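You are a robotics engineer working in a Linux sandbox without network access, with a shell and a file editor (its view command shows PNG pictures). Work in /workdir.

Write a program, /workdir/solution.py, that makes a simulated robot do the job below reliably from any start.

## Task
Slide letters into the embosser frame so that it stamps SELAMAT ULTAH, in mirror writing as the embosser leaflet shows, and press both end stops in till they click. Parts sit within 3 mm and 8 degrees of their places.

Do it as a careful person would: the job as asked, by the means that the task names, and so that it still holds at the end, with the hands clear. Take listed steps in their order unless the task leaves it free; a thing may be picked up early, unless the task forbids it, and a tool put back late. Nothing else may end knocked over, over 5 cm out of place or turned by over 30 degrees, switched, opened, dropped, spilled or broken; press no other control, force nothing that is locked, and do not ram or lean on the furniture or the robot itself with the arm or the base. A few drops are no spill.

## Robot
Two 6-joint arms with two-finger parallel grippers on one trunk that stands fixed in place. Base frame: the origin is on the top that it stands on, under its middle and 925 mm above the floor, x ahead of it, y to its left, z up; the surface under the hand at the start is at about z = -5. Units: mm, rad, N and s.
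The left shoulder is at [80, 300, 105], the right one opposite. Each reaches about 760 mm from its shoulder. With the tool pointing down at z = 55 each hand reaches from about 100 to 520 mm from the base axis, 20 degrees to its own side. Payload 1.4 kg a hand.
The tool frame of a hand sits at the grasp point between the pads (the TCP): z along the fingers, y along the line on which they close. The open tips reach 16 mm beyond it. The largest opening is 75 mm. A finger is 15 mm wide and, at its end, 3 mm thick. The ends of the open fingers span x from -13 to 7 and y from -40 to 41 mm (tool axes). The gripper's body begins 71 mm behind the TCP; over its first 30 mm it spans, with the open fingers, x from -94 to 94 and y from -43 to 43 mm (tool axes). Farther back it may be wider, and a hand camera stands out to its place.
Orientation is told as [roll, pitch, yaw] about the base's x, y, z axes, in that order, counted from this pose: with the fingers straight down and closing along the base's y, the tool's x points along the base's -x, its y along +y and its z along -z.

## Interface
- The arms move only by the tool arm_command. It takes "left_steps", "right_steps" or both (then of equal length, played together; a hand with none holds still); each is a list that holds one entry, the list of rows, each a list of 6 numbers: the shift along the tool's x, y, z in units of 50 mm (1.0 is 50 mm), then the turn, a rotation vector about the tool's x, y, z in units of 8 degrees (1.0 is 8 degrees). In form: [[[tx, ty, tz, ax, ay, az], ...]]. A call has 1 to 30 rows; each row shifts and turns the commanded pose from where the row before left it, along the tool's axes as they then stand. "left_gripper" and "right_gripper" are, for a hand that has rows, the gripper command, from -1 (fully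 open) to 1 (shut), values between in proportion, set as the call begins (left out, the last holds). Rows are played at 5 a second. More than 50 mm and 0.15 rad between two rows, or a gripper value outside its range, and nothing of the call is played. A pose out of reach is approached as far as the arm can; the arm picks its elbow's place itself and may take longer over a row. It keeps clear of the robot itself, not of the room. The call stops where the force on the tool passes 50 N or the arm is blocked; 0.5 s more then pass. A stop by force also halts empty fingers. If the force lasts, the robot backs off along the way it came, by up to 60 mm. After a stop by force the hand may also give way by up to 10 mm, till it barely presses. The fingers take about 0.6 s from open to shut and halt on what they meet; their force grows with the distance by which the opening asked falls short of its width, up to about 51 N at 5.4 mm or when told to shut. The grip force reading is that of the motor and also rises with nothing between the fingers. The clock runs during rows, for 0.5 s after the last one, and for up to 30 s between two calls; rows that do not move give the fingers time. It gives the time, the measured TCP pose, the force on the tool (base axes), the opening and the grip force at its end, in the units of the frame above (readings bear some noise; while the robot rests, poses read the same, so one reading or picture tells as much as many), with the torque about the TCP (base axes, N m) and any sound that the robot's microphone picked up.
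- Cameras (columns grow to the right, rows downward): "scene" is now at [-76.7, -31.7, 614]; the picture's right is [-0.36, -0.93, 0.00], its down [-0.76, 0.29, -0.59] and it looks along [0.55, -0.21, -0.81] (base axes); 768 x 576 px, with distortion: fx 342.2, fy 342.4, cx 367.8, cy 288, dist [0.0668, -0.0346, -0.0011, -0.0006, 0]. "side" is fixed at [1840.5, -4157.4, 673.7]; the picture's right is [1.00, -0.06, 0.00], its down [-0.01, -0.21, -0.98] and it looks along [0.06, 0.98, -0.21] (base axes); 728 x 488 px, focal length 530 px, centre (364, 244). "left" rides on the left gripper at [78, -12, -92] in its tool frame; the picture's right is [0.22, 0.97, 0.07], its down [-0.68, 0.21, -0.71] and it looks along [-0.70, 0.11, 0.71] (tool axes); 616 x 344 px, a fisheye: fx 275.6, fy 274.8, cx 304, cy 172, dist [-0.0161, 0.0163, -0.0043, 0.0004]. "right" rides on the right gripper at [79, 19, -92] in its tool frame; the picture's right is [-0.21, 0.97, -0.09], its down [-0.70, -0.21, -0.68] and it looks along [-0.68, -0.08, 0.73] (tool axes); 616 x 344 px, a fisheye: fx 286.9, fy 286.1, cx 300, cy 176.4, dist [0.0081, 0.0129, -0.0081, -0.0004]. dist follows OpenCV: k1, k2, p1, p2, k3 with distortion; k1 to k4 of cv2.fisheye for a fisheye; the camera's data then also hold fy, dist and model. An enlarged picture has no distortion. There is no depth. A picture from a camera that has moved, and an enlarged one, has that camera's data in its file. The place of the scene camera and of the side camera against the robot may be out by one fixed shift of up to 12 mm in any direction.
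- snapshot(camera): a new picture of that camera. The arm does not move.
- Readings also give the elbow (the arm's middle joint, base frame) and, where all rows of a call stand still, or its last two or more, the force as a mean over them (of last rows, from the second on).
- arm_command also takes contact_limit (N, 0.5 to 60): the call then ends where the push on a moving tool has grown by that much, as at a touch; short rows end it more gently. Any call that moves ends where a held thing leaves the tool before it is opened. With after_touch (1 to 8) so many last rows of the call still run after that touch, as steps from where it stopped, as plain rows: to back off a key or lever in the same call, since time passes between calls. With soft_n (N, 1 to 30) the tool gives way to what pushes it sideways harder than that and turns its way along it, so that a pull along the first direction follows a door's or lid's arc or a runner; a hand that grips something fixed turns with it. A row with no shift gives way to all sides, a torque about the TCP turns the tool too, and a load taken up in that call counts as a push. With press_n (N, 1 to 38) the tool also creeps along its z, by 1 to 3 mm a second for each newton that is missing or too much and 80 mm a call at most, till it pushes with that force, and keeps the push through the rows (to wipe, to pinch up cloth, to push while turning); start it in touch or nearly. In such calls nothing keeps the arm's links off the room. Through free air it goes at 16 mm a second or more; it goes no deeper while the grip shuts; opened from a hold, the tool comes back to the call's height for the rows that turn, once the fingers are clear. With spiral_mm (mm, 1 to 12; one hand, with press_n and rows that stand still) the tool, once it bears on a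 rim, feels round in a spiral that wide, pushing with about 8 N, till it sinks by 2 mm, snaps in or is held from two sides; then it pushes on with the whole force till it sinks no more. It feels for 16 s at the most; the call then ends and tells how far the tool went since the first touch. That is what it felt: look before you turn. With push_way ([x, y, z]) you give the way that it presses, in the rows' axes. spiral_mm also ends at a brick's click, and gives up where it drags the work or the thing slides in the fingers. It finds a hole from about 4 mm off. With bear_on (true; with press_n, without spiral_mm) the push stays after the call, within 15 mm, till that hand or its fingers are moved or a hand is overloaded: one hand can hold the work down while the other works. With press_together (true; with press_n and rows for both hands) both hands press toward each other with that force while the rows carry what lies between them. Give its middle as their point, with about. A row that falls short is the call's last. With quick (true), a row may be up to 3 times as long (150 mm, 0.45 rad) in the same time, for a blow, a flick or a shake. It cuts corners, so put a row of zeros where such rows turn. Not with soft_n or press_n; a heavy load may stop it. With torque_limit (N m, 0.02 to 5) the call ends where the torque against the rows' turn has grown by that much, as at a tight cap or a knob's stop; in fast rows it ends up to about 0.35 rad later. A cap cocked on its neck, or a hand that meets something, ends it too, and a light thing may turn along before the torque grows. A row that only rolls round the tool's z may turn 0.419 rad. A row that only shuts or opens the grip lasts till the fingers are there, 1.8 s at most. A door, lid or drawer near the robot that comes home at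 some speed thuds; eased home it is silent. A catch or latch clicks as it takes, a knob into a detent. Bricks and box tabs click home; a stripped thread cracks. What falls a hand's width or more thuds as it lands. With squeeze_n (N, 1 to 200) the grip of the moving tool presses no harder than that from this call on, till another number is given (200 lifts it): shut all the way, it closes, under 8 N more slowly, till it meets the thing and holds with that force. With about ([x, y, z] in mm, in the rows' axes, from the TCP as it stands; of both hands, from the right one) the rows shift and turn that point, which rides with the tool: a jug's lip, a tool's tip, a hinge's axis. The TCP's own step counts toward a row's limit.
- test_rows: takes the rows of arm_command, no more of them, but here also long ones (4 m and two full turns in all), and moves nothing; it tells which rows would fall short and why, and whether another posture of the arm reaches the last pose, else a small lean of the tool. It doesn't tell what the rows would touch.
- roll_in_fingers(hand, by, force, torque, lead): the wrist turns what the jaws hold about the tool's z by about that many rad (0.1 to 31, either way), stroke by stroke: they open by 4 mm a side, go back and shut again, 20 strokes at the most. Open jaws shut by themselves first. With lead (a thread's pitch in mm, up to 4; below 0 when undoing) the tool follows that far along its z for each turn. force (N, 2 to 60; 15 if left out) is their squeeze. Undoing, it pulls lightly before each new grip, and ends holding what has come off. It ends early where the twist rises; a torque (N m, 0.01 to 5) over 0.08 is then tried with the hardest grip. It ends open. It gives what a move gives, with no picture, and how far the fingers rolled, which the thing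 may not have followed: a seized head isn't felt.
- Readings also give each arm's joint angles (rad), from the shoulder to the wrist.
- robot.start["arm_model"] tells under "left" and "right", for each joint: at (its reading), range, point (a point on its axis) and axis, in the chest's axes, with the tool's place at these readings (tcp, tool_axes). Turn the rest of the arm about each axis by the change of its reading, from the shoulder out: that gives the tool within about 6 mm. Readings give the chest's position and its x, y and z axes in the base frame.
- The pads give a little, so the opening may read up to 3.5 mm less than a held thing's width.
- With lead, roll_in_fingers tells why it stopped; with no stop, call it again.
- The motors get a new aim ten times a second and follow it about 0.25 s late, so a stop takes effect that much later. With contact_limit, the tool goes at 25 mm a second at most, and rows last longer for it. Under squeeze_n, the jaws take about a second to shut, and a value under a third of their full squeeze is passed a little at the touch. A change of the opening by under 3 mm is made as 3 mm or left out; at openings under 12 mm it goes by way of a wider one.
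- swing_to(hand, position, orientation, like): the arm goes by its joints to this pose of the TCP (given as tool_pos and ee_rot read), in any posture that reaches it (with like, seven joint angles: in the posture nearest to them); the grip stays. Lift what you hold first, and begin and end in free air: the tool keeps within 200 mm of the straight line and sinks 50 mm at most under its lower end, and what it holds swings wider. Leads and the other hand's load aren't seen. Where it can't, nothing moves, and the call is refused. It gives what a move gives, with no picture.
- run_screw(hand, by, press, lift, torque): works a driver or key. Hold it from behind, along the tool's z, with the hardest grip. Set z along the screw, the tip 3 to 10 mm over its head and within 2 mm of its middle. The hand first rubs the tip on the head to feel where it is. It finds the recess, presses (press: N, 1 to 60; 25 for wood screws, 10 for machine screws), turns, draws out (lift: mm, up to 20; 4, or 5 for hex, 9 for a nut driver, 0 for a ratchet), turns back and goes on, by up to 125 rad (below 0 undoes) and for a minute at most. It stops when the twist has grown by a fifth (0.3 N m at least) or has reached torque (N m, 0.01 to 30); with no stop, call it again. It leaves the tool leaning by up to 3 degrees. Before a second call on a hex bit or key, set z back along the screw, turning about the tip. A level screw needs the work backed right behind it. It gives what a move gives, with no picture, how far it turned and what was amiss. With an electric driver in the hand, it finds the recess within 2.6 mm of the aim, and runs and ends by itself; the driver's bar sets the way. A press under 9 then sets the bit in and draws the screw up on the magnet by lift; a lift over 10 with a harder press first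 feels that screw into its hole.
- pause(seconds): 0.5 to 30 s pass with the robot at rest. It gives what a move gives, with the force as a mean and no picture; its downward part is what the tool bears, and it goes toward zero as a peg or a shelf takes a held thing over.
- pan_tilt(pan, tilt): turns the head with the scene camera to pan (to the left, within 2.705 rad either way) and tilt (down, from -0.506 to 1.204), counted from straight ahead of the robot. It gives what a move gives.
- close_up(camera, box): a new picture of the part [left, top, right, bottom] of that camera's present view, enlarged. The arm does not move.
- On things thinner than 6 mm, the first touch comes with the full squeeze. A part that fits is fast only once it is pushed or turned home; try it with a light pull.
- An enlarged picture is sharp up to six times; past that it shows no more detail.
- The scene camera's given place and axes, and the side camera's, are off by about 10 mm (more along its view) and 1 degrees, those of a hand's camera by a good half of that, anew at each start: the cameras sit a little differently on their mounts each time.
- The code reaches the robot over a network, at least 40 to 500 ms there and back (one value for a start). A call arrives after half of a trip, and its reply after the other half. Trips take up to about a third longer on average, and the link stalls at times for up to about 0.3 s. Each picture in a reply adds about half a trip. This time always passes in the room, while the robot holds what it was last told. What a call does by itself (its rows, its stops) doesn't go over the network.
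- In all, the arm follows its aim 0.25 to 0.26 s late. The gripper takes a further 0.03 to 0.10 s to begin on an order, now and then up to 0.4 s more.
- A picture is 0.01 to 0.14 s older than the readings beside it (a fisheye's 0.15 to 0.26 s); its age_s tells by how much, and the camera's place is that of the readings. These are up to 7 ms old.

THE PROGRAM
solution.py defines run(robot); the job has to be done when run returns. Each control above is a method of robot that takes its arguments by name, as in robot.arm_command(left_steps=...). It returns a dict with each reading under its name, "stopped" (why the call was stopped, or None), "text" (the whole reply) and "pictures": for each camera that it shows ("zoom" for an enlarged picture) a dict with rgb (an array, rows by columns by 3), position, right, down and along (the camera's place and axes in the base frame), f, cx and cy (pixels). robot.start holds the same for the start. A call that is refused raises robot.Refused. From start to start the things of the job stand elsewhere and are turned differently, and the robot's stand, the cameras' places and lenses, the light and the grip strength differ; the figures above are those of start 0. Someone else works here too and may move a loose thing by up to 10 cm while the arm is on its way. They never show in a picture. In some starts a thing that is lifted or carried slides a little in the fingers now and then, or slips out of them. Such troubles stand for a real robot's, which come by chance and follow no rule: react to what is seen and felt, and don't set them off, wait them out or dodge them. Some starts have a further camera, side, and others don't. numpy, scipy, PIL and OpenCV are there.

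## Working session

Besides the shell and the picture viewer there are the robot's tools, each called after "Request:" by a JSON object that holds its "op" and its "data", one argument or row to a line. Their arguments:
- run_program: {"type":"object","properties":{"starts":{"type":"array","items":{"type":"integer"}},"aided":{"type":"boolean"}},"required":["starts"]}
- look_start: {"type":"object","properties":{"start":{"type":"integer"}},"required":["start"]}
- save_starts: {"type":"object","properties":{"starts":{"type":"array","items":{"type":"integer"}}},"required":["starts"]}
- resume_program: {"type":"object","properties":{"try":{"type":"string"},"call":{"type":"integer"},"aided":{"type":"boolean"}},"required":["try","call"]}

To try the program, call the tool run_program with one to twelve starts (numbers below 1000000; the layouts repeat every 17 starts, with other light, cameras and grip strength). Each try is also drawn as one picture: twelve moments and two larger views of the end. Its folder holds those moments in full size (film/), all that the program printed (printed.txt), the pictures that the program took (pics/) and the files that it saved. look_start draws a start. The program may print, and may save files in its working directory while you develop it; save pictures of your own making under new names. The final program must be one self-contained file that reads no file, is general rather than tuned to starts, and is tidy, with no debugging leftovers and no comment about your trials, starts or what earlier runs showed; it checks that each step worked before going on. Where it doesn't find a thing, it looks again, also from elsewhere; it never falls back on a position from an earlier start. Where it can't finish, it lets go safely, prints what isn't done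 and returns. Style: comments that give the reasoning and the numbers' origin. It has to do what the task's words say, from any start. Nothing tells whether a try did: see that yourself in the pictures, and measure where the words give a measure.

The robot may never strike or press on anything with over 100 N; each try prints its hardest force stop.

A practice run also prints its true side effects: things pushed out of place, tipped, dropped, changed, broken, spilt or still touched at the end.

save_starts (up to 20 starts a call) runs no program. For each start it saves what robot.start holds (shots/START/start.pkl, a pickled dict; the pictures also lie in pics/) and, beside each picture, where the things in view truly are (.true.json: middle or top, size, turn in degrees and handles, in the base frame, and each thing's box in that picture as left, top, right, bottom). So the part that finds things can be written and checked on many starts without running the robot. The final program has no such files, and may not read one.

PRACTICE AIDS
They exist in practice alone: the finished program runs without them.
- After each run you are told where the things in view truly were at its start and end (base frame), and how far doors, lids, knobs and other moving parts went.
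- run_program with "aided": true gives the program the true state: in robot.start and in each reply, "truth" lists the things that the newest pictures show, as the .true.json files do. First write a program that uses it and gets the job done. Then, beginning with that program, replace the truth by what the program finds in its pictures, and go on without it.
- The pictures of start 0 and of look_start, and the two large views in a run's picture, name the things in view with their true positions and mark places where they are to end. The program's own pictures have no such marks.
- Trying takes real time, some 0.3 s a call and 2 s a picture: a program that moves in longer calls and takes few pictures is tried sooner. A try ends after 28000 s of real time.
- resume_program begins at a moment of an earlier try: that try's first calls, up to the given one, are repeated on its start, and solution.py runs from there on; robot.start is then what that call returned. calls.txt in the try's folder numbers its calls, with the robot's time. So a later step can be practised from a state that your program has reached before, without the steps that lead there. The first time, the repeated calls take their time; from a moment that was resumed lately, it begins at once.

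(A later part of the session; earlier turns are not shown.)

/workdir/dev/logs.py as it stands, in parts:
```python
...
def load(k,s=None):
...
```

```bash
cd /workdir/dev && cat hooks.py rec.py build.py ed.py lg calls.py stats.py show.py rp.py; ls /workdir /workdir/runs | head -150
```

```text
# dev hooks: log what is seen
def _hook(robot):
    global LOG, fit, identify, locate
    robot=Rec(robot); np.set_printoptions(precision=1,suppress=True,linewidth=200)
    lf=open('dev.txt','w')
    def LOG(*a): print(f'[{robot.n}]',*a,file=lf,flush=True)
    look=Arm.look
    def look2(s,*a):
        p=look(s,*a); p.n=robot.n; robot.note(pic=s.name,joints=s.joints,gap=s.gap,errors=s.errors,mount=s.mount,colour=s.board_colour); return p
    Arm.look=look2
    fol=Arm.follow
    def fol2(s,path,*a,**k):
        j=s.joints; fol(s,path,*a,**k); robot.note(move=s.name,j0=j,path=np.array(path),joints=s.joints,bias=s.bias,db=s.dead_band,free=k.get('free',True),cmd=s.command)
    Arm.follow=fol2
    f0=fit
    def fit(p,shape,pose,*a):
        r=f0(p,shape,pose,*a)
        if not _hook.quiet:
            _hook.best.append((shape,float(r[1]),r[0]))
            robot.note(fit=p.n,cls=len(shape.points)>900 and 'frame' or 'part',pixels=Edges(p,shape,r[0],a[0]).pixels.astype(np.float16),share=r[1],pose=r[0],guess=pose)
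        return r
    _hook.quiet=False; _hook.best=[]; i0=identify
    def identify(p,b,place,*a):
        _hook.quiet=True; r=i0(p,b,place,*a); _hook.quiet=False
        robot.note(fit=p.n,place=place,kind=r and r.kind,pose=r and r.pose,pixels=Edges(p,r.solid,inv(p.camera)@r.pose).pixels.astype(np.float32) if r else [])
        LOG('identify',place,*((r.kind,r.middle,round(yaw_of(r.pose)/DEG),round(r.pose[2,2],2)) if r else ('-',))); return r
    bi=Board.__init__
    def bi2(s,p,a):
        bi(s,p,a); robot.note(board={k:v for k,v in s.__dict__.items() if isinstance(v,(np.ndarray,float))})
        LOG('board',to_step(s.seat)[:3],round(yaw_of(s.seat)/DEG,1),s.scale.round(3).tolist(),'leaflet',to_step(inv(s.middle)@s.leaflet)[1].round(),'corr',np.std([q.correction for q in p],0)/[1,1,1,DEG,DEG,DEG])
        for q in a: LOG(q.name,q.errors[:6]/DEG,q.errors[6:9])
    Board.__init__=bi2
    pk=Bench.pick
    def pk2(s,plan):
        LOG('pick',plan.part.kind,plan.arm.name,place_of(plan.tool),'tilt',round(-np.arcsin(plan.tool[2,0])/DEG),'cost',round(plan.cost,1),'to','frame' if plan.release is None else place_of(plan.release)); r=pk(s,plan); LOG('  gap',plan.arm.gap); return r
    Bench.pick=pk2
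    def rel(s,pose):
        r=min((inv(s.board.in_channel(k,ROW_START[k]+POCKET[X]/2))@pose for k in(0,1)),key=lambda q:abs(q[1,3])); return S6(r)
    b0=locate
    def locate(*a):
        r=b0(*a); _hook.last.append(r); return r
    _hook.last=[]
    sh=Setter.sight_held
    def sh2(s,plan,**kk):
        k=tuple(kk.values())
        _hook.last=[]; a=plan.arm; robot.note(held=robot.n+1,kind=plan.part.kind,grip=plan.grip,sunk=k,filled=len(s.filled))
        try: f,g=sh(s,plan,*k)
        except Trouble: LOG('  held FAIL',a.gap,_shares()); raise
        LOG('  held','slip',S6(plan.grip@inv(g))[[0,2,4]],'frame',S6(inv(s.board.frame)@f)[:3],'rel',rel(s,inv(f)@a.tool@inv(g)),'F',a.reply[a.name+'_ft_force'],_shares()); return f,g
    Setter.sight_held=sh2
    def _shares(): return [round(float(q[1]),2) for q in _hook.last]
    ic=Setter.find_in_channel
    def ic2(s,p,f,slot):
        r=ic(s,p,f,slot); robot.note(chan=p.n,kind=slot.kind,short=slot.short,filled=len(s.filled)); _hook.last=_hook.last[-3:]
        LOG('  part',slot.kind,p.arm.name,r if r is None else round(r,1),S6(inv(inv(p.camera)@f@slot.now)@_hook.last[-2][0]),_shares()); return r
    Setter.find_in_channel=ic2
    sf=Setter.find_frame
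    def sf2(s,*a):
        r=sf(s,*a)
        if r is None: LOG('  NO FRAME',_shares()[-1])
        return r
    Setter.find_frame=sf2
    se=Bench.search
    def se2(s,w): LOG('search',w,s.searches); se(s,w); LOG('known',''.join(sorted(p.kind[0] for p in s.loose)))
    Bench.search=se2
    tk=Arm._take
    def tk2(s,r):
        tk(s,r)
        for l in r['text'].split('\n'):
            if l.startswith('heard'): LOG(l,r[s.name+'_ft_force'])
    Arm._take=tk2
    ti=Trouble.__init__
    def ti2(s,*a): ti(s,*a); LOG('TROUBLE',*a)
    Trouble.__init__=ti2
    return robot
def S6(pose): return to_step(pose)/[1,1,1,DEG,DEG,DEG]
_run0=run
def run(robot):
    try: _run0(_hook(robot))
    except Exception as e:
        import traceback; LOG(traceback.format_exc()); print('CRASH',repr(e))
import pickle as _pk, time as _tm
class Rec:
    """dev only: logs every call and reply"""
    def __init__(s,robot):
        s._r=robot; s.start=robot.start; s.Refused=robot.Refused; s._f=open('log.pkl','wb'); s.n=0
        s._put('start',{},robot.start,0)
    def _put(s,name,kw,r,dt):
        q={k:v for k,v in r.items() if k!='pictures'}
        q['pictures']={c:{a:b for a,b in p.items() if a!='rgb'} for c,p in r.get('pictures',{}).items()}
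        _pk.dump((s.n,name,kw,q,dt),s._f); s._f.flush()
    def note(s,**kw):
        _pk.dump((s.n,'note',kw,{},0),s._f); s._f.flush()
    def __getattr__(s,name):
        f=getattr(s._r,name)
        def g(**kw):
            t=_tm.time(); s.n+=1
            if s.n>950: raise RuntimeError('dev cap')
            try: r=f(**kw)
            except s.Refused as e:
                s._put(name,kw,{'refused':str(e)},_tm.time()-t); raise
            s._put(name,kw,r,_tm.time()-t); return r
        return g
import glob,sys
src=''.join(open(f).read() for f in sorted(glob.glob('/workdir/dev/src/p*.py')))
open('/workdir/dev/lib.py','w').write(src)
if len(sys.argv)>1 and sys.argv[1]!='final':
    src+='\n'+open('/workdir/dev/rec.py').read()+''.join(open('/workdir/dev/'+f).read() for f in sys.argv[1:])
if len(sys.argv)>1: open('/workdir/solution.py','w').write(src)
compile(src,'s','exec')
def sub(f,a,b):
    f=f if '/' in f or f.endswith('.py') else __import__('glob').glob(f'/workdir/dev/src/{f}_*.py')[0]
    s=open(f).read(); assert s.count(a)==1,(f,s.count(a),a); open(f,'w').write(s.replace(a,b))
def between(f,a,b,new):
    """replaces from the start of a up to (not including) b; b None = to the end"""
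    f=__import__('glob').glob(f'/workdir/dev/src/{f}_*.py')[0]
    s=open(f).read(); assert s.count(a)==1,(f,s.count(a),a); i=s.index(a); j=len(s) if b is None else s.index(b,i+1)
    open(f,'w').write(s[:i]+new+s[j:])
#!/bin/bash
# lg run start [tail n]
grep -v identify /workdir/runs/$(printf %03d $1)_start$2/dev.txt | grep -v ' gap ' | sed 's/frame \[[^]]*\] //; s/  */ /g; s/\[ /[/g; s/ \]/]/g' | cut -c1-170 | tail -n ${3:-1000}
"""calls.py run start from to: the moves"""
import sys; from logs import *
run,st,a,b=map(int,sys.argv[1:5])
for n,name,kw,r,dt in load(run,st):
    if a<=n<=b and name in('arm_command','swing_to') and 'time' in r:
        h=kw.get('hand') or ('left' if 'left_steps' in kw else 'right')
        print(n,h[0],len(kw.get(h+'_steps',[[]])[0]),'g',kw.get(h+'_gripper') and round(kw.get(h+'_gripper'),2),r['time'],r[h+'_tool_pos'],r[h+'_ee_rot'],'F',r[h+'_ft_force'],r[h+'_finger_gap'],r[h+'_grasp_force'],r['stopped'] or '',*[l for l in r['text'].split('\n') if l.startswith('heard')])
import sys,re,glob,numpy as np
np.set_printoptions(precision=1,suppress=True,linewidth=200)
for d in sorted(glob.glob(f'/workdir/runs/{int(sys.argv[1]):03d}_*')):
    L=[l for l in open(d+'/dev.txt') if 'identify' not in l]; sl={'left':[],'right':[]}; tries=[]; fin=[]; cur=None
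    for l in L:
        m=re.search(r'pick (\w+) (\w+).*to frame',l)
        if m: cur=[m[1],m[2],[],0]; tries.append(cur)
        m=re.search(r'held slip \[(.*?)\].*rel \[(.*?)\]',l)
        if m and cur: cur[2].append((np.array(m[1].split(),float),np.array(m[2].split(),float)))
        if ' part ' in l and cur: cur[3]+=1
    for k,a,h,p in tries:
        if h: sl[a].append(h[0][0]); fin.append(h[-1][1])
    fin=np.array([f for f in fin if f[2]<6])
    print(d.split('_')[1],' '.join(k[0]+a[0]+str((len(h)-1)//2)+('/%d'%p if p>(1 if k=='stop' else 2) else '') for k,a,h,p in tries))
    print('    ',*[f'{a[0]} z {np.mean(v,0)[1]:.1f} {np.min(v,0)[1]:.1f}..{np.max(v,0)[1]:.1f} x {np.min(v,0)[0]:.1f}..{np.max(v,0)[0]:.1f}' for a,v in sl.items() if v],'final',fin.min(0)[:3],fin.max(0)[:3])
"""show.py run start cols width n n n ... : the zooms of these calls with the fitted edges"""
import sys; from logs import *; from mont import mont
def show(run,start,ns,cols=3,w=500,over=True,out='/workdir/view/a.png',crop=None):
    L=load(run,start); ims=[]
    for n in ns:
        c=[r for k,name,kw,r,_ in L if k==n and 'zoom' in r.get('pictures',{})]
        if not c: print('no picture',n); continue
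        im=cv2.imread(c[0]['pictures']['zoom']['file'])
        if over:
            F=[kw for k,name,kw,r,_ in L if name=='note' and kw.get('fit')==n]
            for c in {f.get('cls') for f in F}:
                    kw=max([f for f in F if f.get('cls')==c],key=lambda f:f.get('share',0))
                    for u,v in np.array(kw['pixels'],float).reshape(-1,2): cv2.circle(im,(int(u*16),int(v*16)),10,(0,255,0),-1,cv2.LINE_AA,4)
        if crop: h=im.shape[0]; im=im[int(crop[1]*h):int(crop[3]*h),int(crop[0]*h):int(crop[2]*h)]
        im=im[::-1,::-1].copy(); im=cv2.resize(im,(w,w*im.shape[0]//im.shape[1]),interpolation=cv2.INTER_CUBIC if w>im.shape[1] else cv2.INTER_AREA)
        cv2.putText(im,str(n),(4,18),0,0.6,(0,255,255),2); ims.append(im)
    mont(ims,out,cols)
if __name__=='__main__':
    a=[int(x) for x in sys.argv[1:]]
    show(a[0],a[1],a[4:],a[2],abs(a[3]),a[3]>0)
"""replay: pictures of a hooked run"""
from logs import *; from lib import *; import lib, copy
from off import FakeRobot, draw, label
class Run:
    def __init__(s,run,start):
        s.L=L=load(run,start); R=FakeRobot(L[0][3]); s.arms={n:Arm(R,n) for n in('left','right')}
        s.zoom={n:r['pictures']['zoom'] for n,name,kw,r,_ in L if name=='close_up' and 'pictures' in r}
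        s.notes=[(n,kw) for n,name,kw,r,_ in L if name=='note']
        s.pn={n:kw for n,kw in s.notes if 'pic' in kw}
        s.board=B=Board.__new__(Board); B.__dict__.update(next(kw['board'] for n,kw in s.notes if 'board' in kw))
        B.solids={k:part_solid(k,B.scale) for k in (*STROKES,STOP,BLANK)}
        B.holder=holder_solid(B.scale)
        s.ids=[kw for n,kw in s.notes if 'place' in kw]
        s.truth={n:r['truth'] for n,name,kw,r,_ in L if r.get('truth')}
    def pic(s,n):
        kw=s.pn[n]; a=copy.copy(s.arms[kw['pic']]); a.joints,a.gap,a.errors,a.mount,a.board_colour=kw['joints'],kw['gap'],kw['errors'],kw['mount'],kw['colour']
        return Picture(dict(s.zoom[n],rgb=rgb(s.zoom[n])),a)
def S6(pose): return to_step(pose)/[1,1,1,DEG,DEG,DEG]
/workdir:
dev
pics
runs
shots
solution.py
start0
view

/workdir/runs:
002_start0
003_start0
004_start0
004_start13
004_start19
005_start11
005_start23
006_start0
006_start10
006_start13
006_start2
006_start21
006_start3
007_start0
007_start10
008_start0
008_start10
010_start0
010_start13
010_start23
011_start0
011_start13
011_start23
012_start0
012_start13
012_start23
013_start0
013_start13
013_start23
013_start4
014_start1
014_start10
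014_start2
014_start3
014_start4
014_start5
014_start6
014_start7
015_start0
015_start11
015_start12
015_start14
015_start15
015_start16
015_start2
015_start3
015_start8
015_start9
016_start0
016_start11
016_start12
016_start14
016_start15
016_start16
016_start2
016_start3
016_start8
016_start9
```

```bash
cd /workdir/dev && python calls.py 16 11 556 580 | cut -c1-190; echo; python calls.py 16 12 283 308 | cut -c1-190; python stats.py 16; cat t_dip.py logs.py
```

```text
556 l 5 g None 897.0 [301.9, -16.7, 44.0] [0.241, -0.426, -1.663] F [-0.1, 0.0, 2.4] 22.3 56.4 
557 l 15 g None 900.7 [303.5, -15.6, 42.1] [0.047, -0.318, -1.605] F [-1.2, 1.0, -1.6] 22.3 57.1 
559 l 1 g 0.11 902.6 [303.5, -15.6, 42.1] [0.047, -0.318, -1.605] F [-1.7, 1.5, -1.0] 33.4 0.3 
560 l 4 g None 904.2 [302.5, -15.8, 68.1] [0.049, -0.32, -1.611] F [1.0, 0.2, -2.4] 33.4 0.1 
561 l 2 g None 905.3 [302.7, -15.3, 67.4] [0.047, -0.318, -1.602] F [-2.3, 2.6, -0.2] 33.4 0.0 
562 l 1 g 1.0 906.5 [303.0, -15.2, 67.1] [0.045, -0.316, -1.6] F [-1.1, 2.1, -1.4] 0.0 39.7 
564 l 2 g None 908.5 [301.0, -26.0, 51.0] [0.049, -0.297, -1.607] F [-1.5, 3.2, -0.7] 0.0 40.1 
565 l 3 g None 909.9 [303.5, -26.6, 48.7] [0.054, -0.307, -1.607] F [-1.1, -0.4, 5.3] 0.0 39.9 
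566 l 7 g None 912.1 [302.4, -26.1, 47.1] [0.052, -0.3, -1.608] F [0.5, -1.5, 13.1] 0.0 39.6 
567 l 10 g None 914.8 [300.0, -23.5, 44.1] [0.045, -0.29, -1.607] F [-1.1, 0.0, 22.7] 0.0 40.4 
568 l 13 g None 918.2 [298.2, -21.8, 39.4] [0.035, -0.274, -1.608] F [-1.6, 1.0, 30.0] 0.0 40.3 
569 l 17 g None 922.4 [297.3, -21.0, 38.3] [0.033, -0.269, -1.609] F [-2.3, 1.4, 40.2] 0.0 40.0 
570 l 9 g None 925.0 [303.5, -27.4, 73.4] [0.049, -0.309, -1.604] F [-0.2, 0.5, -1.9] 0.0 39.9 
572 l 2 g None 926.6 [302.9, -15.0, 66.9] [0.045, -0.319, -1.608] F [1.4, -3.1, 0.7] 0.0 39.8 
574 l 2 g None 928.7 [301.0, -24.7, 52.0] [0.051, -0.297, -1.599] F [-1.5, 2.6, -0.8] 0.0 39.7 
575 l 3 g None 930.0 [302.3, -23.5, 48.8] [0.043, -0.299, -1.601] F [0.3, -0.7, 4.0] 0.0 39.9 
576 l 7 g None 932.2 [301.0, -22.6, 47.4] [0.04, -0.288, -1.604] F [-1.4, 0.3, 12.9] 0.0 40.0 
577 l 9 g None 934.7 [299.4, -21.1, 45.1] [0.033, -0.279, -1.602] F [-0.2, 0.6, 22.7] 0.0 39.7  heard: snap
578 l 7 g None 936.9 [302.3, -25.2, 76.6] [0.047, -0.302, -1.604] F [-1.7, 2.4, -1.1] 0.0 40.2 
579 l 16 g None 940.9 [215.3, 301.4, 128.2] [0.0, -0.007, 0.005] F [1.4, -1.1, 0.1] 0.0 39.6 

283 r 5 g None 496.3 [295.7, -66.6, 40.2] [-0.147, -0.124, 1.534] F [-0.3, 0.4, 5.4] 21.2 58.3 
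284 r 12 g None 499.7 [297.2, -66.4, 39.5] [0.026, -0.244, 1.502] F [-0.5, 1.3, -0.1] 21.2 58.3 
286 r 1 g 0.14 502.0 [298.4, -67.3, 39.5] [0.021, -0.241, 1.501] F [1.1, 1.5, -0.2] 32.0 0.0 
287 r 4 g None 503.7 [298.3, -66.1, 65.4] [0.019, -0.248, 1.503] F [0.4, 0.0, -0.8] 32.0 0.0 
288 r 2 g None 505.1 [295.2, -63.4, 65.0] [0.022, -0.246, 1.512] F [-1.7, -1.8, -1.9] 32.0 0.2 
289 r 1 g 1.0 506.4 [295.0, -63.5, 64.6] [0.027, -0.246, 1.512] F [-1.0, -1.1, -0.5] 0.0 42.5 
291 r 2 g None 508.8 [294.2, -53.1, 44.7] [0.032, -0.161, 1.504] F [-1.6, -1.7, 0.4] 0.0 42.2 
292 r 2 g None 510.1 [296.1, -53.8, 43.3] [0.028, -0.162, 1.503] F [-0.7, 1.0, 5.5] 0.0 41.8 
293 r 5 g None 512.0 [295.3, -52.4, 41.3] [0.037, -0.168, 1.503] F [-0.7, 0.3, 12.5] 0.0 43.0 
294 r 7 g None 514.4 [294.7, -52.2, 40.1] [0.038, -0.166, 1.503] F [-0.6, -0.7, 20.2] 0.0 42.3 
295 r 9 g None 517.1 [292.7, -53.8, 34.5] [0.051, -0.155, 1.501] F [0.0, -0.8, 30.5] 0.0 42.3 
296 r 10 g None 520.0 [292.4, -54.1, 33.6] [0.051, -0.155, 1.501] F [-0.9, -0.3, 36.7] 0.0 42.2 
297 r 7 g None 522.4 [295.6, -53.2, 68.6] [0.028, -0.163, 1.501] F [-0.1, -0.3, -0.4] 0.0 42.0 
300 r 2 g None 525.1 [298.2, -65.8, 64.7] [0.023, -0.25, 1.503] F [2.6, 2.6, 1.3] 0.0 42.5 
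302 r 2 g None 527.5 [296.7, -55.3, 45.6] [0.03, -0.154, 1.499] F [-2.6, -2.5, -0.6] 0.0 42.7 
303 r 2 g None 528.9 [296.7, -53.6, 43.2] [0.028, -0.155, 1.503] F [1.7, 1.2, 7.8] 0.0 42.2 
304 r 5 g None 530.8 [297.5, -53.9, 41.5] [0.031, -0.159, 1.501] F [-0.3, -0.2, 13.5] 0.0 42.9 
305 r 7 g None 533.2 [296.5, -54.5, 39.3] [0.036, -0.157, 1.501] F [-0.4, -0.1, 24.3] 0.0 42.6  heard: snap
306 r 6 g None 535.3 [297.9, -54.0, 69.7] [0.028, -0.155, 1.501] F [0.1, -0.1, -1.4] 0.0 42.2 
307 r 14 g None 539.1 [396.2, 25.8, 49.8] [0.066, -0.143, 0.307] F [-4.1, -4.1, -2.1] 0.0 42.6 
308 r 1 g 0.27 540.5 [396.4, 25.6, 50.0] [0.066, -0.143, 0.307] F [-2.5, -2.9, -0.3] 27.0 0.0 
start0 Sl1 Er1 Lr1 Ar1 Ml2 Ar1 Tr1 sl1 Ur1 Lr1 Tr1 Ar1 Hr1 sl1
     l z -1.4 -4.5..1.3 x -3.1..1.4 r z 0.2 -0.9..1.0 x -1.8..2.6 final [-1.9 -0.7 -1.1] [4.4 1.1 2.8]
start11 Sr1 Er1 Ll1 Ar1 Ml1 Al2 Tl1 sr1 Ul2 Ll1 Tl2 Al1 Hr1 sl1/2
     l z -0.3 -1.3..1.1 x -0.6..1.8 r z -1.9 -4.8..0.0 x -4.0..-0.5 final [-2.9 -0.1 -2. ] [4.8 1.3 4.2]
start12 Sl1 El1 Ll1 Ar1 Mr1 Ar1 Tl2 sr1/2 Ur1 Ll1 Tr1 Al1 Hl1 sr1
     l z -0.2 -0.8..0.7 x -0.1..1.0 r z -0.2 -3.5..2.1 x -2.2..0.6 final [-0.9 -0.3 -1.7] [3.5 1.  3. ]
start14 Sl1 El1 Ll1 Al1 Ml2 Ar4 Tr2 sl1 Ul1 Ll1 Tr1 Al1 Hl1 sr1
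     l z -0.0 -1.6..1.5 x -1.3..1.7 r z 0.1 -1.3..1.1 x -4.6..1.2 final [-4.2  0.1 -2. ] [4.8 1.3 2.3]
start15 Sr1 Er1 Lr1 Ar1 Mr1 Ar1 Tr1 sl0 sl3 Ur1 Lr1 Tl1 Ar1 Hl1 sr1
     l z -0.6 -1.4..0.6 x -0.2..3.0 r z 0.4 -1.7..1.8 x -2.6..0.7 final [-2.8 -0.5 -3.4] [4.7 1.2 4.6]
start16 Sr1 Er1 Lr1 Ar1 Al-1 Al-1 Al-1 Al-1 Al-1
     r z 0.4 -0.8..1.4 x -0.3..0.4 final [-0.4 -0.6 -0.8] [5.1 0.7 2.5]
start2 Sr1 El1 Ll1 Ar3 Ml1 Ar1 Tl1 sl2 Ul1 Ll1 Tl1 Al1 Hr1 sl1
     l z 0.2 -0.7..1.6 x -3.4..1.3 r z -0.7 -2.8..0.4 x -3.5..1.3 final [-0.1  0.1 -1. ] [3.5 1.1 3.5]
start3 Sr1 Er1 Lr1 Ar1 Mr1 Al1 Ar-1 Ar-1 Ar-1
     l z 2.9 2.9..2.9 x 1.4..1.4 r z 0.4 -0.5..1.7 x 0.0..2.0 final [-1.1  0.1 -1.2] [3.3 0.8 0.4]
start8 Sl1 El1 Lr1 Ar1 Mr1 Al1 Tr1 sr1 Ur1 Lr1 Tl1 Ar1 Hr1 sl2
     l z 0.0 -0.8..0.8 x -0.6..1.6 r z -0.3 -2.7..1.5 x -2.4..1.8 final [-1.6 -1.1 -1. ] [4.5 1.5 3. ]
start9 Sr1 Er1 Lr1 Ar2 Mr1 Ar1 Tr1 sr1 Ur1 Lr1 Tr-1
     r z -0.2 -1.1..0.7 x -1.9..2.4 final [-4.9 -0.9 -1. ] [4.9 1.  2.1]
from rp import *; import sys
np.set_printoptions(precision=1,suppress=True,linewidth=200)
for arg in sys.argv[1:]:
    run,st=map(int,arg.split(':')); R=Run(run,st); B=R.board; rep={n:r for n,name,kw,r,_ in R.L if name=='arm_command'}
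    mv={n:kw for n,kw in R.notes if 'move' in kw}; fits={}
    for n,kw in R.notes:
        if 'cls' in kw: fits.setdefault((kw['fit'],kw['cls']),[]).append(kw)
    print(arg,'depth',round(7*B.scale[2],1))
    for n,kw in R.notes:
        if 'held' not in kw or (kw['held'],'frame') not in fits: continue
        n=kw['held']; p=R.pic(n); a=p.arm
        f,q=(max(fits[n,c],key=lambda k:k['share']) for c in('frame','part'))
        if not kw['sunk']: F0=p.camera@f['pose']; held=a.mount@q['pose']; continue
        F1=p.camera@f['pose']; pk=B.in_channel(int(kw['filled']>7),ROW_START[int(kw['filled']>7)]+11.7)
        rel=lambda F,j: place_of(inv(F@pk)@a.true_pose(j)@held)
        m0,m1=mv[n-2],mv[n-1]
        print(n,kw['kind'][0],a.name[0],'tilt',round(np.arccos(-p.tool[2,2])/DEG),'touch',rel(F0,m0['joints']),'Fz',rep[n-2][a.name+'_ft_force'][2],'aim',rel(F0,m1['path'][-1]),'read',rel(F0,m1['joints']),'seen',rel(F1,m1['joints']),'F',rep[n-1][a.name+'_ft_force'],'db',(m1['db']/DEAD_BAND))
import pickle,glob,cv2,numpy as np,os,json
np.set_printoptions(precision=2,suppress=True,linewidth=200)
def rundir(k,s=None):
    return sorted(glob.glob(f'/workdir/runs/{int(k):03d}_*'+('' if s is None else f'start{s}')))[0]
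def load(k,s=None):
    d=rundir(k,s); f=open(d+'/log.pkl','rb'); o=[]
    while True:
        try: o.append(pickle.load(f))
        except Exception: break
    files=sorted(glob.glob(d+'/pics/*.png'),key=lambda f:int(os.path.basename(f).split('_')[0]))
    by={}
    for f in files: by.setdefault(os.path.basename(f)[:-4].split('_')[1],[]).append(f)
    for n,name,kw,r,dt in o:
        for c,p in r.get('pictures',{}).items():
            while by.get(c):
                f=by[c].pop(0); j=json.load(open(f[:-4]+'.json'))
                if abs(j['f']-p['f'])<1e-6 and np.allclose(j['position'],p['position']) and j.get('age_s')==p.get('age_s'):
                    p['file']=f; break
    return o
def rgb(p): return cv2.imread(p['file'])[:,:,::-1].copy()
```

```bash
cd /workdir/dev && ./lg 16 11 14; ./lg 16 12 | sed -n '/^\[27[0-9]\]/,/^\[308\]/p'; python show.py 16 11 3 450 558 563 573; for s in 0 2 8 9 14 15; do grep -h "heard" ../runs/016_start$s/dev.txt; done
```

```text
[517] pick H right [476.7 -23.3 27.3] tilt 17 cost 1.1 to frame
[524] held slip [-4. -1.9 -1.9] rel [-7.3 3.5 24.9 9.9 -9. 0.2] F [1.5, 2.5, -0.1] [0.71, 0.8]
[526] held slip [-3.5 -1.5 -2.] rel [-3. 3.5 12. 9.4 -7.9 1.1] F [1.5, 1.5, 0.5] [0.69, 0.8]
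[529] held slip [-7.9 -4.5 -1.] rel [-2.9 1.3 -2. 0.5 1.4 -0.2] F [-0.7, 1.2, -0.9] [0.67, 0.94]
[534] part H right 19.6 [0.7 0.7 -0.9 0.3 0.5 0.1] [0.89, 0.92, 0.82]
[541] part H right 0.3 [-0.4 0.5 -0.5 0.4 0. 0.] [0.9, 0.96, 0.82]
[545] pick stop left [476.8 56.3 24.2] tilt 17 cost 0.6 to frame
[553] held slip [1.8 -1.3 2.1] rel [-6.2 3. 23.1 10.5 -3.7 0.2] F [1.8, -0.9, 1.0] [0.81, 0.86]
[555] held slip [2.3 -1.6 2.2] rel [-4.8 4.4 13.7 9.5 -6.9 0.8] F [1.9, -4.1, 0.1] [0.71, 0.88]
[558] held slip [4.5 -3. 1.1] rel [4.8 0.7 0.6 -0.1 -1.4 -0.5] F [-1.2, 1.0, -1.6] [0.76, 0.88]
[563] part stop left -1.3 [0.3 0. 0.7 0.1 1. 1.9] [0.89, 0.95, 0.82]
[570] TROUBLE the end stop doesn't click
[573] part stop left -1.2 [-1.1 -0. 0.7 0.2 1. 1.5] [0.91, 0.92, 0.85]
[577] heard: snap [-0.2, 0.6, 22.7]
[273] pick stop right [420.2 -61.5 25.8] tilt 8 cost 0.1 to frame
[280] held slip [-2.2 -3.5 -1.8] rel [-6.5 3. 24. 9.7 -9.2 0.6] F [1.8, 2.5, 0.4] [0.74, 0.94]
[282] held slip [-1.4 -2.8 -2.2] rel [-3.4 2.6 13.4 9.9 -7.5 0.2] F [1.2, 2.0, 0.5] [0.7, 0.93]
[285] held slip [0.2 -1.3 2.6] rel [0.6 -0.1 1.8 0. 5. 0.1] F [-0.5, 1.3, -0.1] [0.72, 0.92]
[290] part stop right 0.9 [-0.5 0.3 0.3 0.6 -0.7 1.3] [0.96, 0.99, 0.83]
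[297] TROUBLE the end stop doesn't click
[301] part stop right 0.9 [1.1 -0.2 1.4 0.2 0.7 -0.5] [0.95, 0.93, 0.85]
[305] heard: snap [-0.4, -0.1, 24.3]
[309] pick U right [384.5 17.9 24.7] tilt 8 cost 0.2 to frame
[315] held slip [0.2 -0.3 -1.7] rel [-2.5 4.6 30.3 10. -8.6 -0.2] F [1.4, 1.7, -0.3] [0.72, 0.88]
[317] held slip [-0. -0.3 0.4] rel [-3.9 3.6 13.3 9.7 -4.8 0.9] F [0.6, 2.4, 0.1] [0.7, 0.93]
[320] held slip [0.4 0.1 0.1] rel [2.6 0.2 0.3 -0. -1.1 0.3] F [0.0, 1.2, -2.0] [0.66, 0.97]
[325] part U right 85.5 [2.3 0.2 -0.6 -0.4 -0.3 0.5] [0.9, 0.89, 0.82]
[335] part U right 0.1 [2.4 0.1 0.4 0.7 -0.4 -0.4] [0.94, 0.8, 0.78]
[338] pick L right [323.5 -440. 23.9] tilt 14 cost 0.1 to [350.2 35.1 -0.7]
[352] pick L left [348.9 35. 24.] tilt 4 cost 0.0 to frame
[357] held slip [0. 0.1 3.] rel [-0.8 6.2 29. 10.8 -4. 0.9] F [0.6, -1.4, 1.7] [0.82, 0.86]
[359] held slip [-0. 0. 3.2] rel [-4.1 4. 11.5 9.9 -6.4 0.5] F [0.9, -3.2, 0.8] [0.79, 0.87]
[362] held slip [0.8 -0.9 3.1] rel [2.8 1. 0.7 0.1 -0.3 0.1] F [1.8, -2.9, 1.6] [0.73, 0.83]
[367] part L left 69.3 [1.9 0.4 -0.7 0.3 -0.5 0.8] [0.87, 0.82, 0.74]
[375] part L left 0.3 [-1. 0.3 -0.1 -0.2 -0.1 0.1] [0.85, 0.92, 0.79]
[378] pick T right [239.2 24. 25.2] tilt 4 cost 0.0 to frame
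[383] held slip [0.6 2.1 -0.1] rel [-5. 3.8 30. 10. -7.3 1.] F [-0.5, 0.0, 0.9] [0.63, 0.9]
[385] held slip [0.9 2.5 0.] rel [-3.8 3.8 12.7 9.9 -6.9 0.2] F [-0.6, 0.1, 0.6] [0.67, 0.92]
[388] held slip [2.2 3.5 -1.2] rel [3.5 -0.2 1.8 -0.5 -1.8 0.5] F [-2.0, 0.1, -1.0] [0.66, 0.94]
[393] part T right 51.8 [2. 0.4 -0. 0.1 -0.2 -0.2] [0.9, 0.87, 0.8]
[401] part T right 0.2 [1.4 -0.1 2.3 0.3 -0.5 -0.5] [0.92, 0.73, 0.7]
[404] pick A right [194.5 -168.7 24.5] tilt -14 cost 0.2 to [350.2 35.1 -0.7]
[417] pick A left [348. 35.7 24.1] tilt 4 cost 0.0 to frame
[424] held slip [0.9 -0.5 1.5] rel [-5.2 4.6 28.5 10.7 -5. 0.6] F [-0.6, 2.6, -0.8] [0.73, 0.87]
[426] held slip [0.8 -0.5 1.9] rel [-2.6 5.1 11.7 9.8 -6.8 0.8] F [1.7, -3.7, 0.3] [0.71, 0.86]
[429] held slip [1.4 -0.8 1.] rel [3. 1. 2.2 0. -1.1 0.4] F [-1.8, 1.5, -1.8] [0.65, 0.84]
[434] part A left 33.1 [3.8 0.6 -0.4 0.3 -0.5 0.3] [0.88, 0.92, 0.84]
[441] part A left 0.2 [0.1 0.7 -0.8 0.4 0.3 -0.1] [0.93, 0.85, 0.73]
[444] pick H right [167.1 -313.3 26.4] tilt -35 cost 1.6 to [350.2 35.1 -0.7]
[458] pick H left [352. 33.3 24.2] tilt 5 cost 0.0 to frame
[469] held slip [0.1 -0.7 2.4] rel [-4. 4.5 30.9 10.7 -4.8 0.8] F [0.3, -0.4, 1.8] [0.78, 0.86]
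[471] held slip [-0.1 -0.4 1.8] rel [-4. 4.2 12.4 8.9 -7.5 -0.2] F [0.1, -3.2, 0.9] [0.73, 0.87]
[474] held slip [1.5 -2.1 1.5] rel [2.1 1. -1.7 0.6 0.1 0.6] F [-0.9, 2.1, -0.8] [0.61, 0.84]
[479] part H left 20.0 [-0.1 0.7 -0.4 0.5 -0.6 1.] [0.92, 0.88, 0.82]
[485] part H left 0.1 [-0.4 0.5 -0.4 0.5 -0.4 -0.1] [0.94, 0.85, 0.82]
[489] pick stop right [404.9 -160.4 23.9] tilt 3 cost 0.0 to frame
[499] held slip [-1.5 -1.3 -1.8] rel [-5.4 3. 24.8 9.9 -9. 0.4] F [2.1, 0.4, 1.2] [0.77, 0.9]
[501] held slip [-2.5 -2.1 1.] rel [-4.1 4.2 10.3 9.6 -4.1 1.1] F [1.0, 2.7, -0.4] [0.74, 0.94]
[504] held slip [-1.5 -1.3 -0.1] rel [-0.9 0.5 -0.2 0. -0.7 0.] F [-0.7, 1.6, -1.6] [0.75, 0.97]
[509] part stop right 0.6 [0.5 0.2 1.2 1. -1.4 -0.7] [0.96, 0.95, 0.86]
[512] heard: snap [0.8, 0.5, 13.9]
[352] heard: snap [0.1, 0.4, 21.5]
[574] heard: snap [-1.5, 0.4, 28.6]
[346] heard: snap [-1.1, -0.4, 22.7]
[652] heard: snap [-0.5, 1.0, 28.2]
[311] heard: snap [-1.8, -1.0, 12.5]
[488] heard: snap [1.6, -2.1, 15.3]
[329] heard: snap [0.6, 0.2, 13.9]
[359] heard: snap [-1.6, 0.2, 21.9]
[567] heard: snap [-0.5, 0.2, 21.0]
[343] heard: snap [-0.4, 0.0, 23.6]
[511] heard: snap [0.2, 0.6, 20.7]
```

View /workdir/view/a.png

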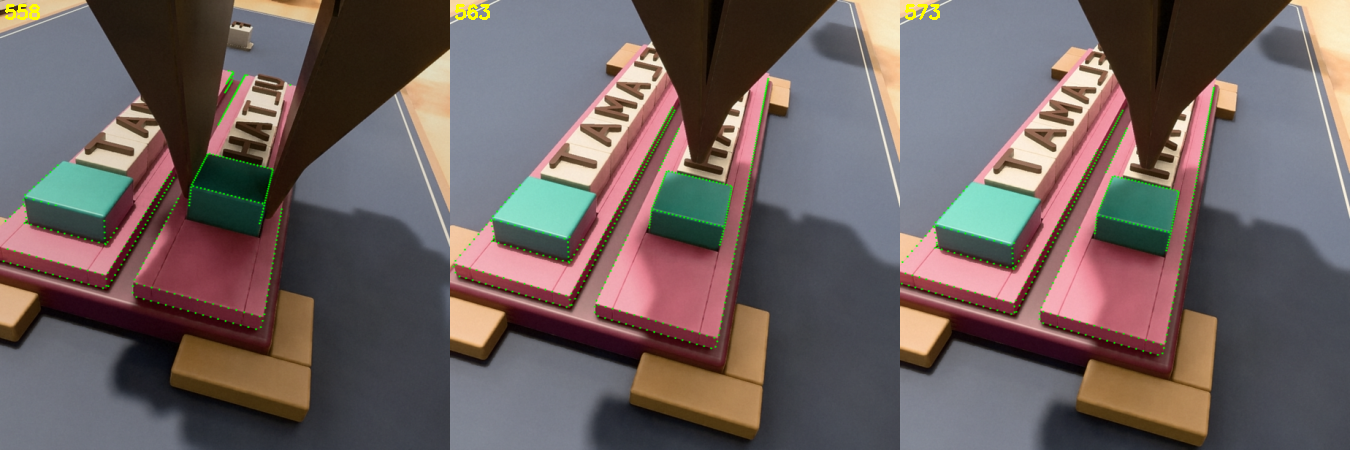

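```bash
cd /workdir/dev && cat > t_tr.py <<'E'
import sys; from logs import *
run,st,a,b=map(int,sys.argv[1:5]); keys=sys.argv[5:]
for n,name,kw,r,dt in load(run,st):
    if a<=n<=b and r.get('truth'):
        print(n,name,[ {k:v for k,v in t.items() if k not in('box','size','handles')} for t in r['truth'] if any(k in str(t.get('name')) for k in keys)])
E
python t_tr.py 16 11 563 578 stop | cut -c1-400; python calls.py 16 0 568 576| cut -c1-150;  python calls.py 16 2 646 654| cut -c1-150
```

```text
563 close_up [{'name': 'end stop', 'centre': [338.0, 3.0, 19.0], 'yaw': 92.0, 'tilt': 0, 'foot_top_z': [11.0, 26.0]}, {'name': 'end stop', 'centre': [297.0, -17.0, 20.0], 'yaw': 94.0, 'tilt': 0, 'foot_top_z': [13.0, 27.0]}]
564 arm_command [{'name': 'end stop', 'centre': [338.0, 3.0, 19.0], 'yaw': 92.0, 'tilt': 0, 'foot_top_z': [11.0, 26.0]}, {'name': 'end stop', 'centre': [297.0, -17.0, 20.0], 'yaw': 94.0, 'tilt': 0, 'foot_top_z': [13.0, 27.0]}]
565 arm_command [{'name': 'end stop', 'centre': [338.0, 3.0, 19.0], 'yaw': 92.0, 'tilt': 0, 'foot_top_z': [11.0, 26.0]}, {'name': 'end stop', 'centre': [298.0, -17.0, 20.0], 'yaw': 92.0, 'tilt': 4, 'foot_top_z': [12.0, 28.0]}]
566 arm_command [{'name': 'end stop', 'centre': [338.0, 3.0, 19.0], 'yaw': 92.0, 'tilt': 0, 'foot_top_z': [11.0, 26.0]}, {'name': 'end stop', 'centre': [298.0, -17.0, 20.0], 'yaw': 92.0, 'tilt': 7, 'foot_top_z': [11.0, 28.0]}]
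567 arm_command [{'name': 'end stop', 'centre': [338.0, 3.0, 19.0], 'yaw': 92.0, 'tilt': 0, 'foot_top_z': [11.0, 26.0]}, {'name': 'end stop', 'centre': [298.0, -17.0, 20.0], 'yaw': 92.0, 'tilt': 7, 'foot_top_z': [11.0, 28.0]}]
568 arm_command [{'name': 'end stop', 'centre': [338.0, 3.0, 19.0], 'yaw': 92.0, 'tilt': 0, 'foot_top_z': [11.0, 26.0]}, {'name': 'end stop', 'centre': [298.0, -17.0, 20.0], 'yaw': 92.0, 'tilt': 6, 'foot_top_z': [11.0, 28.0]}]
569 arm_command [{'name': 'end stop', 'centre': [338.0, 3.0, 19.0], 'yaw': 92.0, 'tilt': 0, 'foot_top_z': [11.0, 26.0]}, {'name': 'end stop', 'centre': [298.0, -17.0, 20.0], 'yaw': 92.0, 'tilt': 6, 'foot_top_z': [11.0, 28.0]}]
570 arm_command [{'name': 'end stop', 'centre': [338.0, 3.0, 19.0], 'yaw': 92.0, 'tilt': 0, 'foot_top_z': [11.0, 26.0]}, {'name': 'end stop', 'centre': [297.0, -16.0, 20.0], 'yaw': 93.0, 'tilt': 0, 'foot_top_z': [13.0, 27.0]}]
571 close_up [{'name': 'end stop', 'centre': [338.0, 3.0, 19.0], 'yaw': 92.0, 'tilt': 0, 'foot_top_z': [11.0, 26.0]}, {'name': 'end stop', 'centre': [297.0, -16.0, 20.0], 'yaw': 93.0, 'tilt': 0, 'foot_top_z': [13.0, 27.0]}]
572 arm_command [{'name': 'end stop', 'centre': [338.0, 3.0, 19.0], 'yaw': 92.0, 'tilt': 0, 'foot_top_z': [11.0, 26.0]}, {'name': 'end stop', 'centre': [297.0, -16.0, 20.0], 'yaw': 93.0, 'tilt': 0, 'foot_top_z': [13.0, 27.0]}]
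573 close_up [{'name': 'end stop', 'centre': [338.0, 3.0, 19.0], 'yaw': 92.0, 'tilt': 0, 'foot_top_z': [11.0, 26.0]}, {'name': 'end stop', 'centre': [297.0, -16.0, 20.0], 'yaw': 93.0, 'tilt': 0, 'foot_top_z': [13.0, 27.0]}]
574 arm_command [{'name': 'end stop', 'centre': [338.0, 3.0, 19.0], 'yaw': 92.0, 'tilt': 0, 'foot_top_z': [11.0, 26.0]}, {'name': 'end stop', 'centre': [297.0, -16.0, 20.0], 'yaw': 93.0, 'tilt': 0, 'foot_top_z': [13.0, 27.0]}]
575 arm_command [{'name': 'end stop', 'centre': [338.0, 3.0, 19.0], 'yaw': 92.0, 'tilt': 0, 'foot_top_z': [11.0, 26.0]}, {'name': 'end stop', 'centre': [298.0, -17.0, 20.0], 'yaw': 93.0, 'tilt': 0, 'foot_top_z': [12.0, 27.0]}]
576 arm_command [{'name': 'end stop', 'centre': [338.0, 3.0, 19.0], 'yaw': 92.0, 'tilt': 0, 'foot_top_z': [11.0, 26.0]}, {'name': 'end stop', 'centre': [298.0, -16.0, 20.0], 'yaw': 93.0, 'tilt': 1, 'foot_top_z': [12.0, 27.0]}]
577 arm_command [{'name': 'end stop', 'centre': [338.0, 3.0, 19.0], 'yaw': 92.0, 'tilt': 0, 'foot_top_z': [11.0, 26.0]}, {'name': 'end stop', 'centre': [297.0, -16.0, 19.0], 'yaw': 93.0, 'tilt': 0, 'foot_top_z': [11.0, 26.0]}]
578 arm_command [{'name': 'end stop', 'centre': [338.0, 3.0, 19.0], 'yaw': 92.0, 'tilt': 0, 'foot_top_z': [11.0, 26.0]}, {'name': 'end stop', 'centre': [297.0, -16.0, 19.0], 'yaw': 93.0, 'tilt': 0, 'foot_top_z': [11.0, 26.0]}]
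569 l 2 g None 948.1 [263.4, -92.9, 75.1] [0.03, -0.347, -1.582] F [0.4, 0.3, 1.4] 0.0 38.8 
570 l 2 g None 949.3 [266.7, -89.8, 72.4] [0.024, -0.334, -1.58] F [-0.9, 1.2, 0.0] 0.0 39.3 
571 l 3 g None 950.7 [267.1, -91.0, 68.6] [0.026, -0.338, -1.578] F [-1.1, -1.1, 5.1] 0.0 39.4 
572 l 6 g None 952.7 [265.5, -90.8, 66.1] [0.021, -0.333, -1.58] F [0.1, -0.8, 12.8] 0.0 38.8 
573 l 9 g None 955.2 [263.8, -90.6, 63.2] [0.016, -0.328, -1.581] F [0.1, -0.6, 19.2] 0.0 38.8 
574 l 13 g None 958.6 [261.6, -87.7, 55.2] [0.003, -0.307, -1.578] F [-1.5, 0.4, 28.6] 0.0 38.7  heard: snap
575 l 8 g None 961.0 [266.3, -90.0, 94.8] [0.03, -0.339, -1.581] F [0.2, 0.2, -1.3] 0.0 39.2 
576 l 17 g None 965.3 [214.5, 301.0, 130.5] [0.002, -0.01, 0.005] F [2.1, -0.9, 0.6] 0.0 38.4 
646 l 1 g 1.0 1108.0 [330.7, 18.3, 76.1] [0.061, -0.211, -1.66] F [1.2, -0.9, 0.7] 0.0 45.8 
648 l 2 g None 1110.2 [331.4, 10.5, 63.1] [0.059, -0.227, -1.641] F [0.3, 0.6, 1.1] 0.0 45.4 
649 l 3 g None 1111.6 [333.1, 12.8, 58.1] [0.059, -0.225, -1.641] F [0.2, -1.2, 5.5] 0.0 45.5 
650 l 6 g None 1113.6 [331.3, 12.0, 55.9] [0.054, -0.227, -1.644] F [-1.0, 1.3, 12.0] 0.0 46.3 
651 l 8 g None 1116.0 [330.8, 11.7, 53.4] [0.049, -0.227, -1.643] F [-0.2, -0.7, 21.3] 0.0 45.8 
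652 l 10 g None 1118.8 [328.1, 13.6, 46.6] [0.035, -0.213, -1.641] F [-0.5, 1.0, 28.2] 0.0 45.9  heard: snap
653 l 8 g None 1121.2 [333.2, 11.3, 83.0] [0.065, -0.227, -1.646] F [0.6, -1.0, -0.9] 0.0 45.4 
654 l 16 g None 1125.2 [213.9, 301.0, 128.1] [0.002, -0.007, -0.002] F [1.8, -0.3, 1.2] 0.0 45.5 
```

```bash
cd /workdir/dev && python t_dip.py 16:11 16:14 16:15 16:2 | sed 's/ db .*//; s/  */ /g; s/\[ /[/g; s/ \]/]/g' | awk '{print}' | grep -E "depth|seen \[[-0-9. ]+ ([3-9]\.|2\.[5-9]|1[0-9]\.)[0-9]*\]" | cut -c1-170
```

```text
16:11 depth 5.7
153 L l tilt 6 touch [4.1 5.8 6.4] Fz 4.5 aim [-0.5 -0.8 -2.7] read [-0.2 0.7 3.1] seen [1.5 0.2 3.9] F [-1.2, 0.9, -0.2]
267 A l tilt 7 touch [4.3 6.6 5.9] Fz 5.6 aim [-0.5 -0.8 -2.7] read [1.2 -0.4 5.] seen [3.1 1.1 6.2] F [-3.8, 3.3, -0.6]
273 A l tilt 7 touch [5.1 6.1 5.4] Fz 4.9 aim [-0.5 -0.8 -2.7] read [1.1 0.1 2.3] seen [0.8 0.4 3.3] F [-2.7, 1.9, -0.7]
367 U l tilt 8 touch [4. 4.7 4.4] Fz 4.4 aim [-0.7 -0.7 -2.5] read [3.3 1.9 4.4] seen [3.5 0.9 4.8] F [-1.2, -0.2, 0.2]
373 U l tilt 7 touch [4.3 5. 5.5] Fz 5.2 aim [-0.7 -0.8 -2.5] read [1. -0.1 3.8] seen [1.5 0.3 3.4] F [-3.7, 3.3, -1.8]
414 L l tilt 7 touch [4.5 6.6 5.3] Fz 4.5 aim [-0.6 -0.7 -2.5] read [0.2 0.2 3.2] seen [1.4 0.1 3.8] F [-1.3, 2.1, -1.3]
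456 T l tilt 7 touch [4.7 5.2 6.3] Fz 4.9 aim [-0.9 -0.8 -2.4] read [0.4 0.1 3.8] seen [2.2 0.1 3.] F [1.7, -2.5, -0.4]
462 T l tilt 7 touch [2.1 4.1 5.7] Fz 4.5 aim [-0.7 -0.8 -2.5] read [1.5 -0.6 3.6] seen [1.6 0.2 3.5] F [-3.0, 1.7, 0.3]
502 A l tilt 7 touch [3.6 5.1 5.1] Fz 2.6 aim [-0.7 -0.7 -2.5] read [0.1 -1.1 2.2] seen [1.3 0.2 2.5] F [-2.2, 2.0, -1.4]
16:14 depth 7.2
279 A r tilt 19 touch [1.5 2.7 9.1] Fz 0.6 aim [2. -1.2 -4.3] read [-1.5 2. 5.5] seen [-1.3 3.7 6.9] F [2.6, 3.5, 1.4]
318 T r tilt 22 touch [2. 4. 6.6] Fz 1.8 aim [2. -1.3 -4.2] read [-5.9 -0.5 5.3] seen [-4.1 0.4 6.9] F [0.6, 0.4, 1.0]
16:15 depth 6.2
320 s l tilt 15 touch [3.7 5.2 5.1] Fz 4.9 aim [-1.3 -1.3 -3.3] read [1.5 -1.4 2.] seen [2.8 0.5 2.6] F [-1.2, 2.6, -1.5]
326 s l tilt 15 touch [2.6 5. 5.] Fz 2.1 aim [-1.3 -1.3 -3.3] read [2.6 -0.2 3.2] seen [3.5 1.3 3.7] F [-1.5, 3.0, -0.1]
332 s l tilt 16 touch [5.1 1.3 3.3] Fz 3.2 aim [-1.3 -1.3 -3.3] read [2. -1. 2.] seen [2.7 0.6 2.6] F [-1.2, 1.4, -2.2]
416 T l tilt 11 touch [2.8 3.9 3.8] Fz 4.7 aim [-1. -1. -3.1] read [-0.1 -0.3 0.9] seen [0.4 0.2 3.4] F [-1.9, 2.6, -2.1]
470 H l tilt 18 touch [2.8 4.8 6.1] Fz 4.2 aim [-1.8 -1.3 -3.3] read [0.2 -0.9 3.8] seen [0.9 0.2 5.4] F [-0.8, 0.9, 0.2]
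16:2 depth 6.4
116 E l tilt 4 touch [3.9 5.2 6.] Fz 4.6 aim [-0.1 -0.9 -2.6] read [-0.2 -0.6 3.2] seen [1. 0.2 3.] F [-2.7, 2.2, -0.7]
185 A r tilt 19 touch [2.8 4.5 9.6] Fz 0.7 aim [1.7 -1.3 -3.8] read [-2.3 1.9 4.4] seen [-2.2 2.6 5.4] F [-0.5, 0.8, 0.5]
191 A r tilt 19 touch [2.3 3.1 9.3] Fz 2.2 aim [1.7 -1.3 -3.8] read [-0.9 -0.3 5.1] seen [0.3 1. 5.4] F [-1.2, 0.1, -0.8]
237 M l tilt 5 touch [3.3 4.8 5.7] Fz 3.5 aim [-0.2 -1. -2.6] read [0.3 -1.1 2.8] seen [0.5 0.3 2.5] F [-2.3, 1.7, -1.7]
331 s l tilt 11 touch [3.1 5.6 5.3] Fz 3.8 aim [-0.7 -1.2 -2.6] read [1.3 0.3 3.8] seen [2.6 1. 3.6] F [-3.3, 3.2, -0.4]
374 U l tilt 5 touch [3.4 6.1 5.9] Fz 5.0 aim [-0.4 -1. -2.3] read [0.9 0.1 4.1] seen [0.7 0.2 3.7] F [-2.1, 1.9, -1.8]
```

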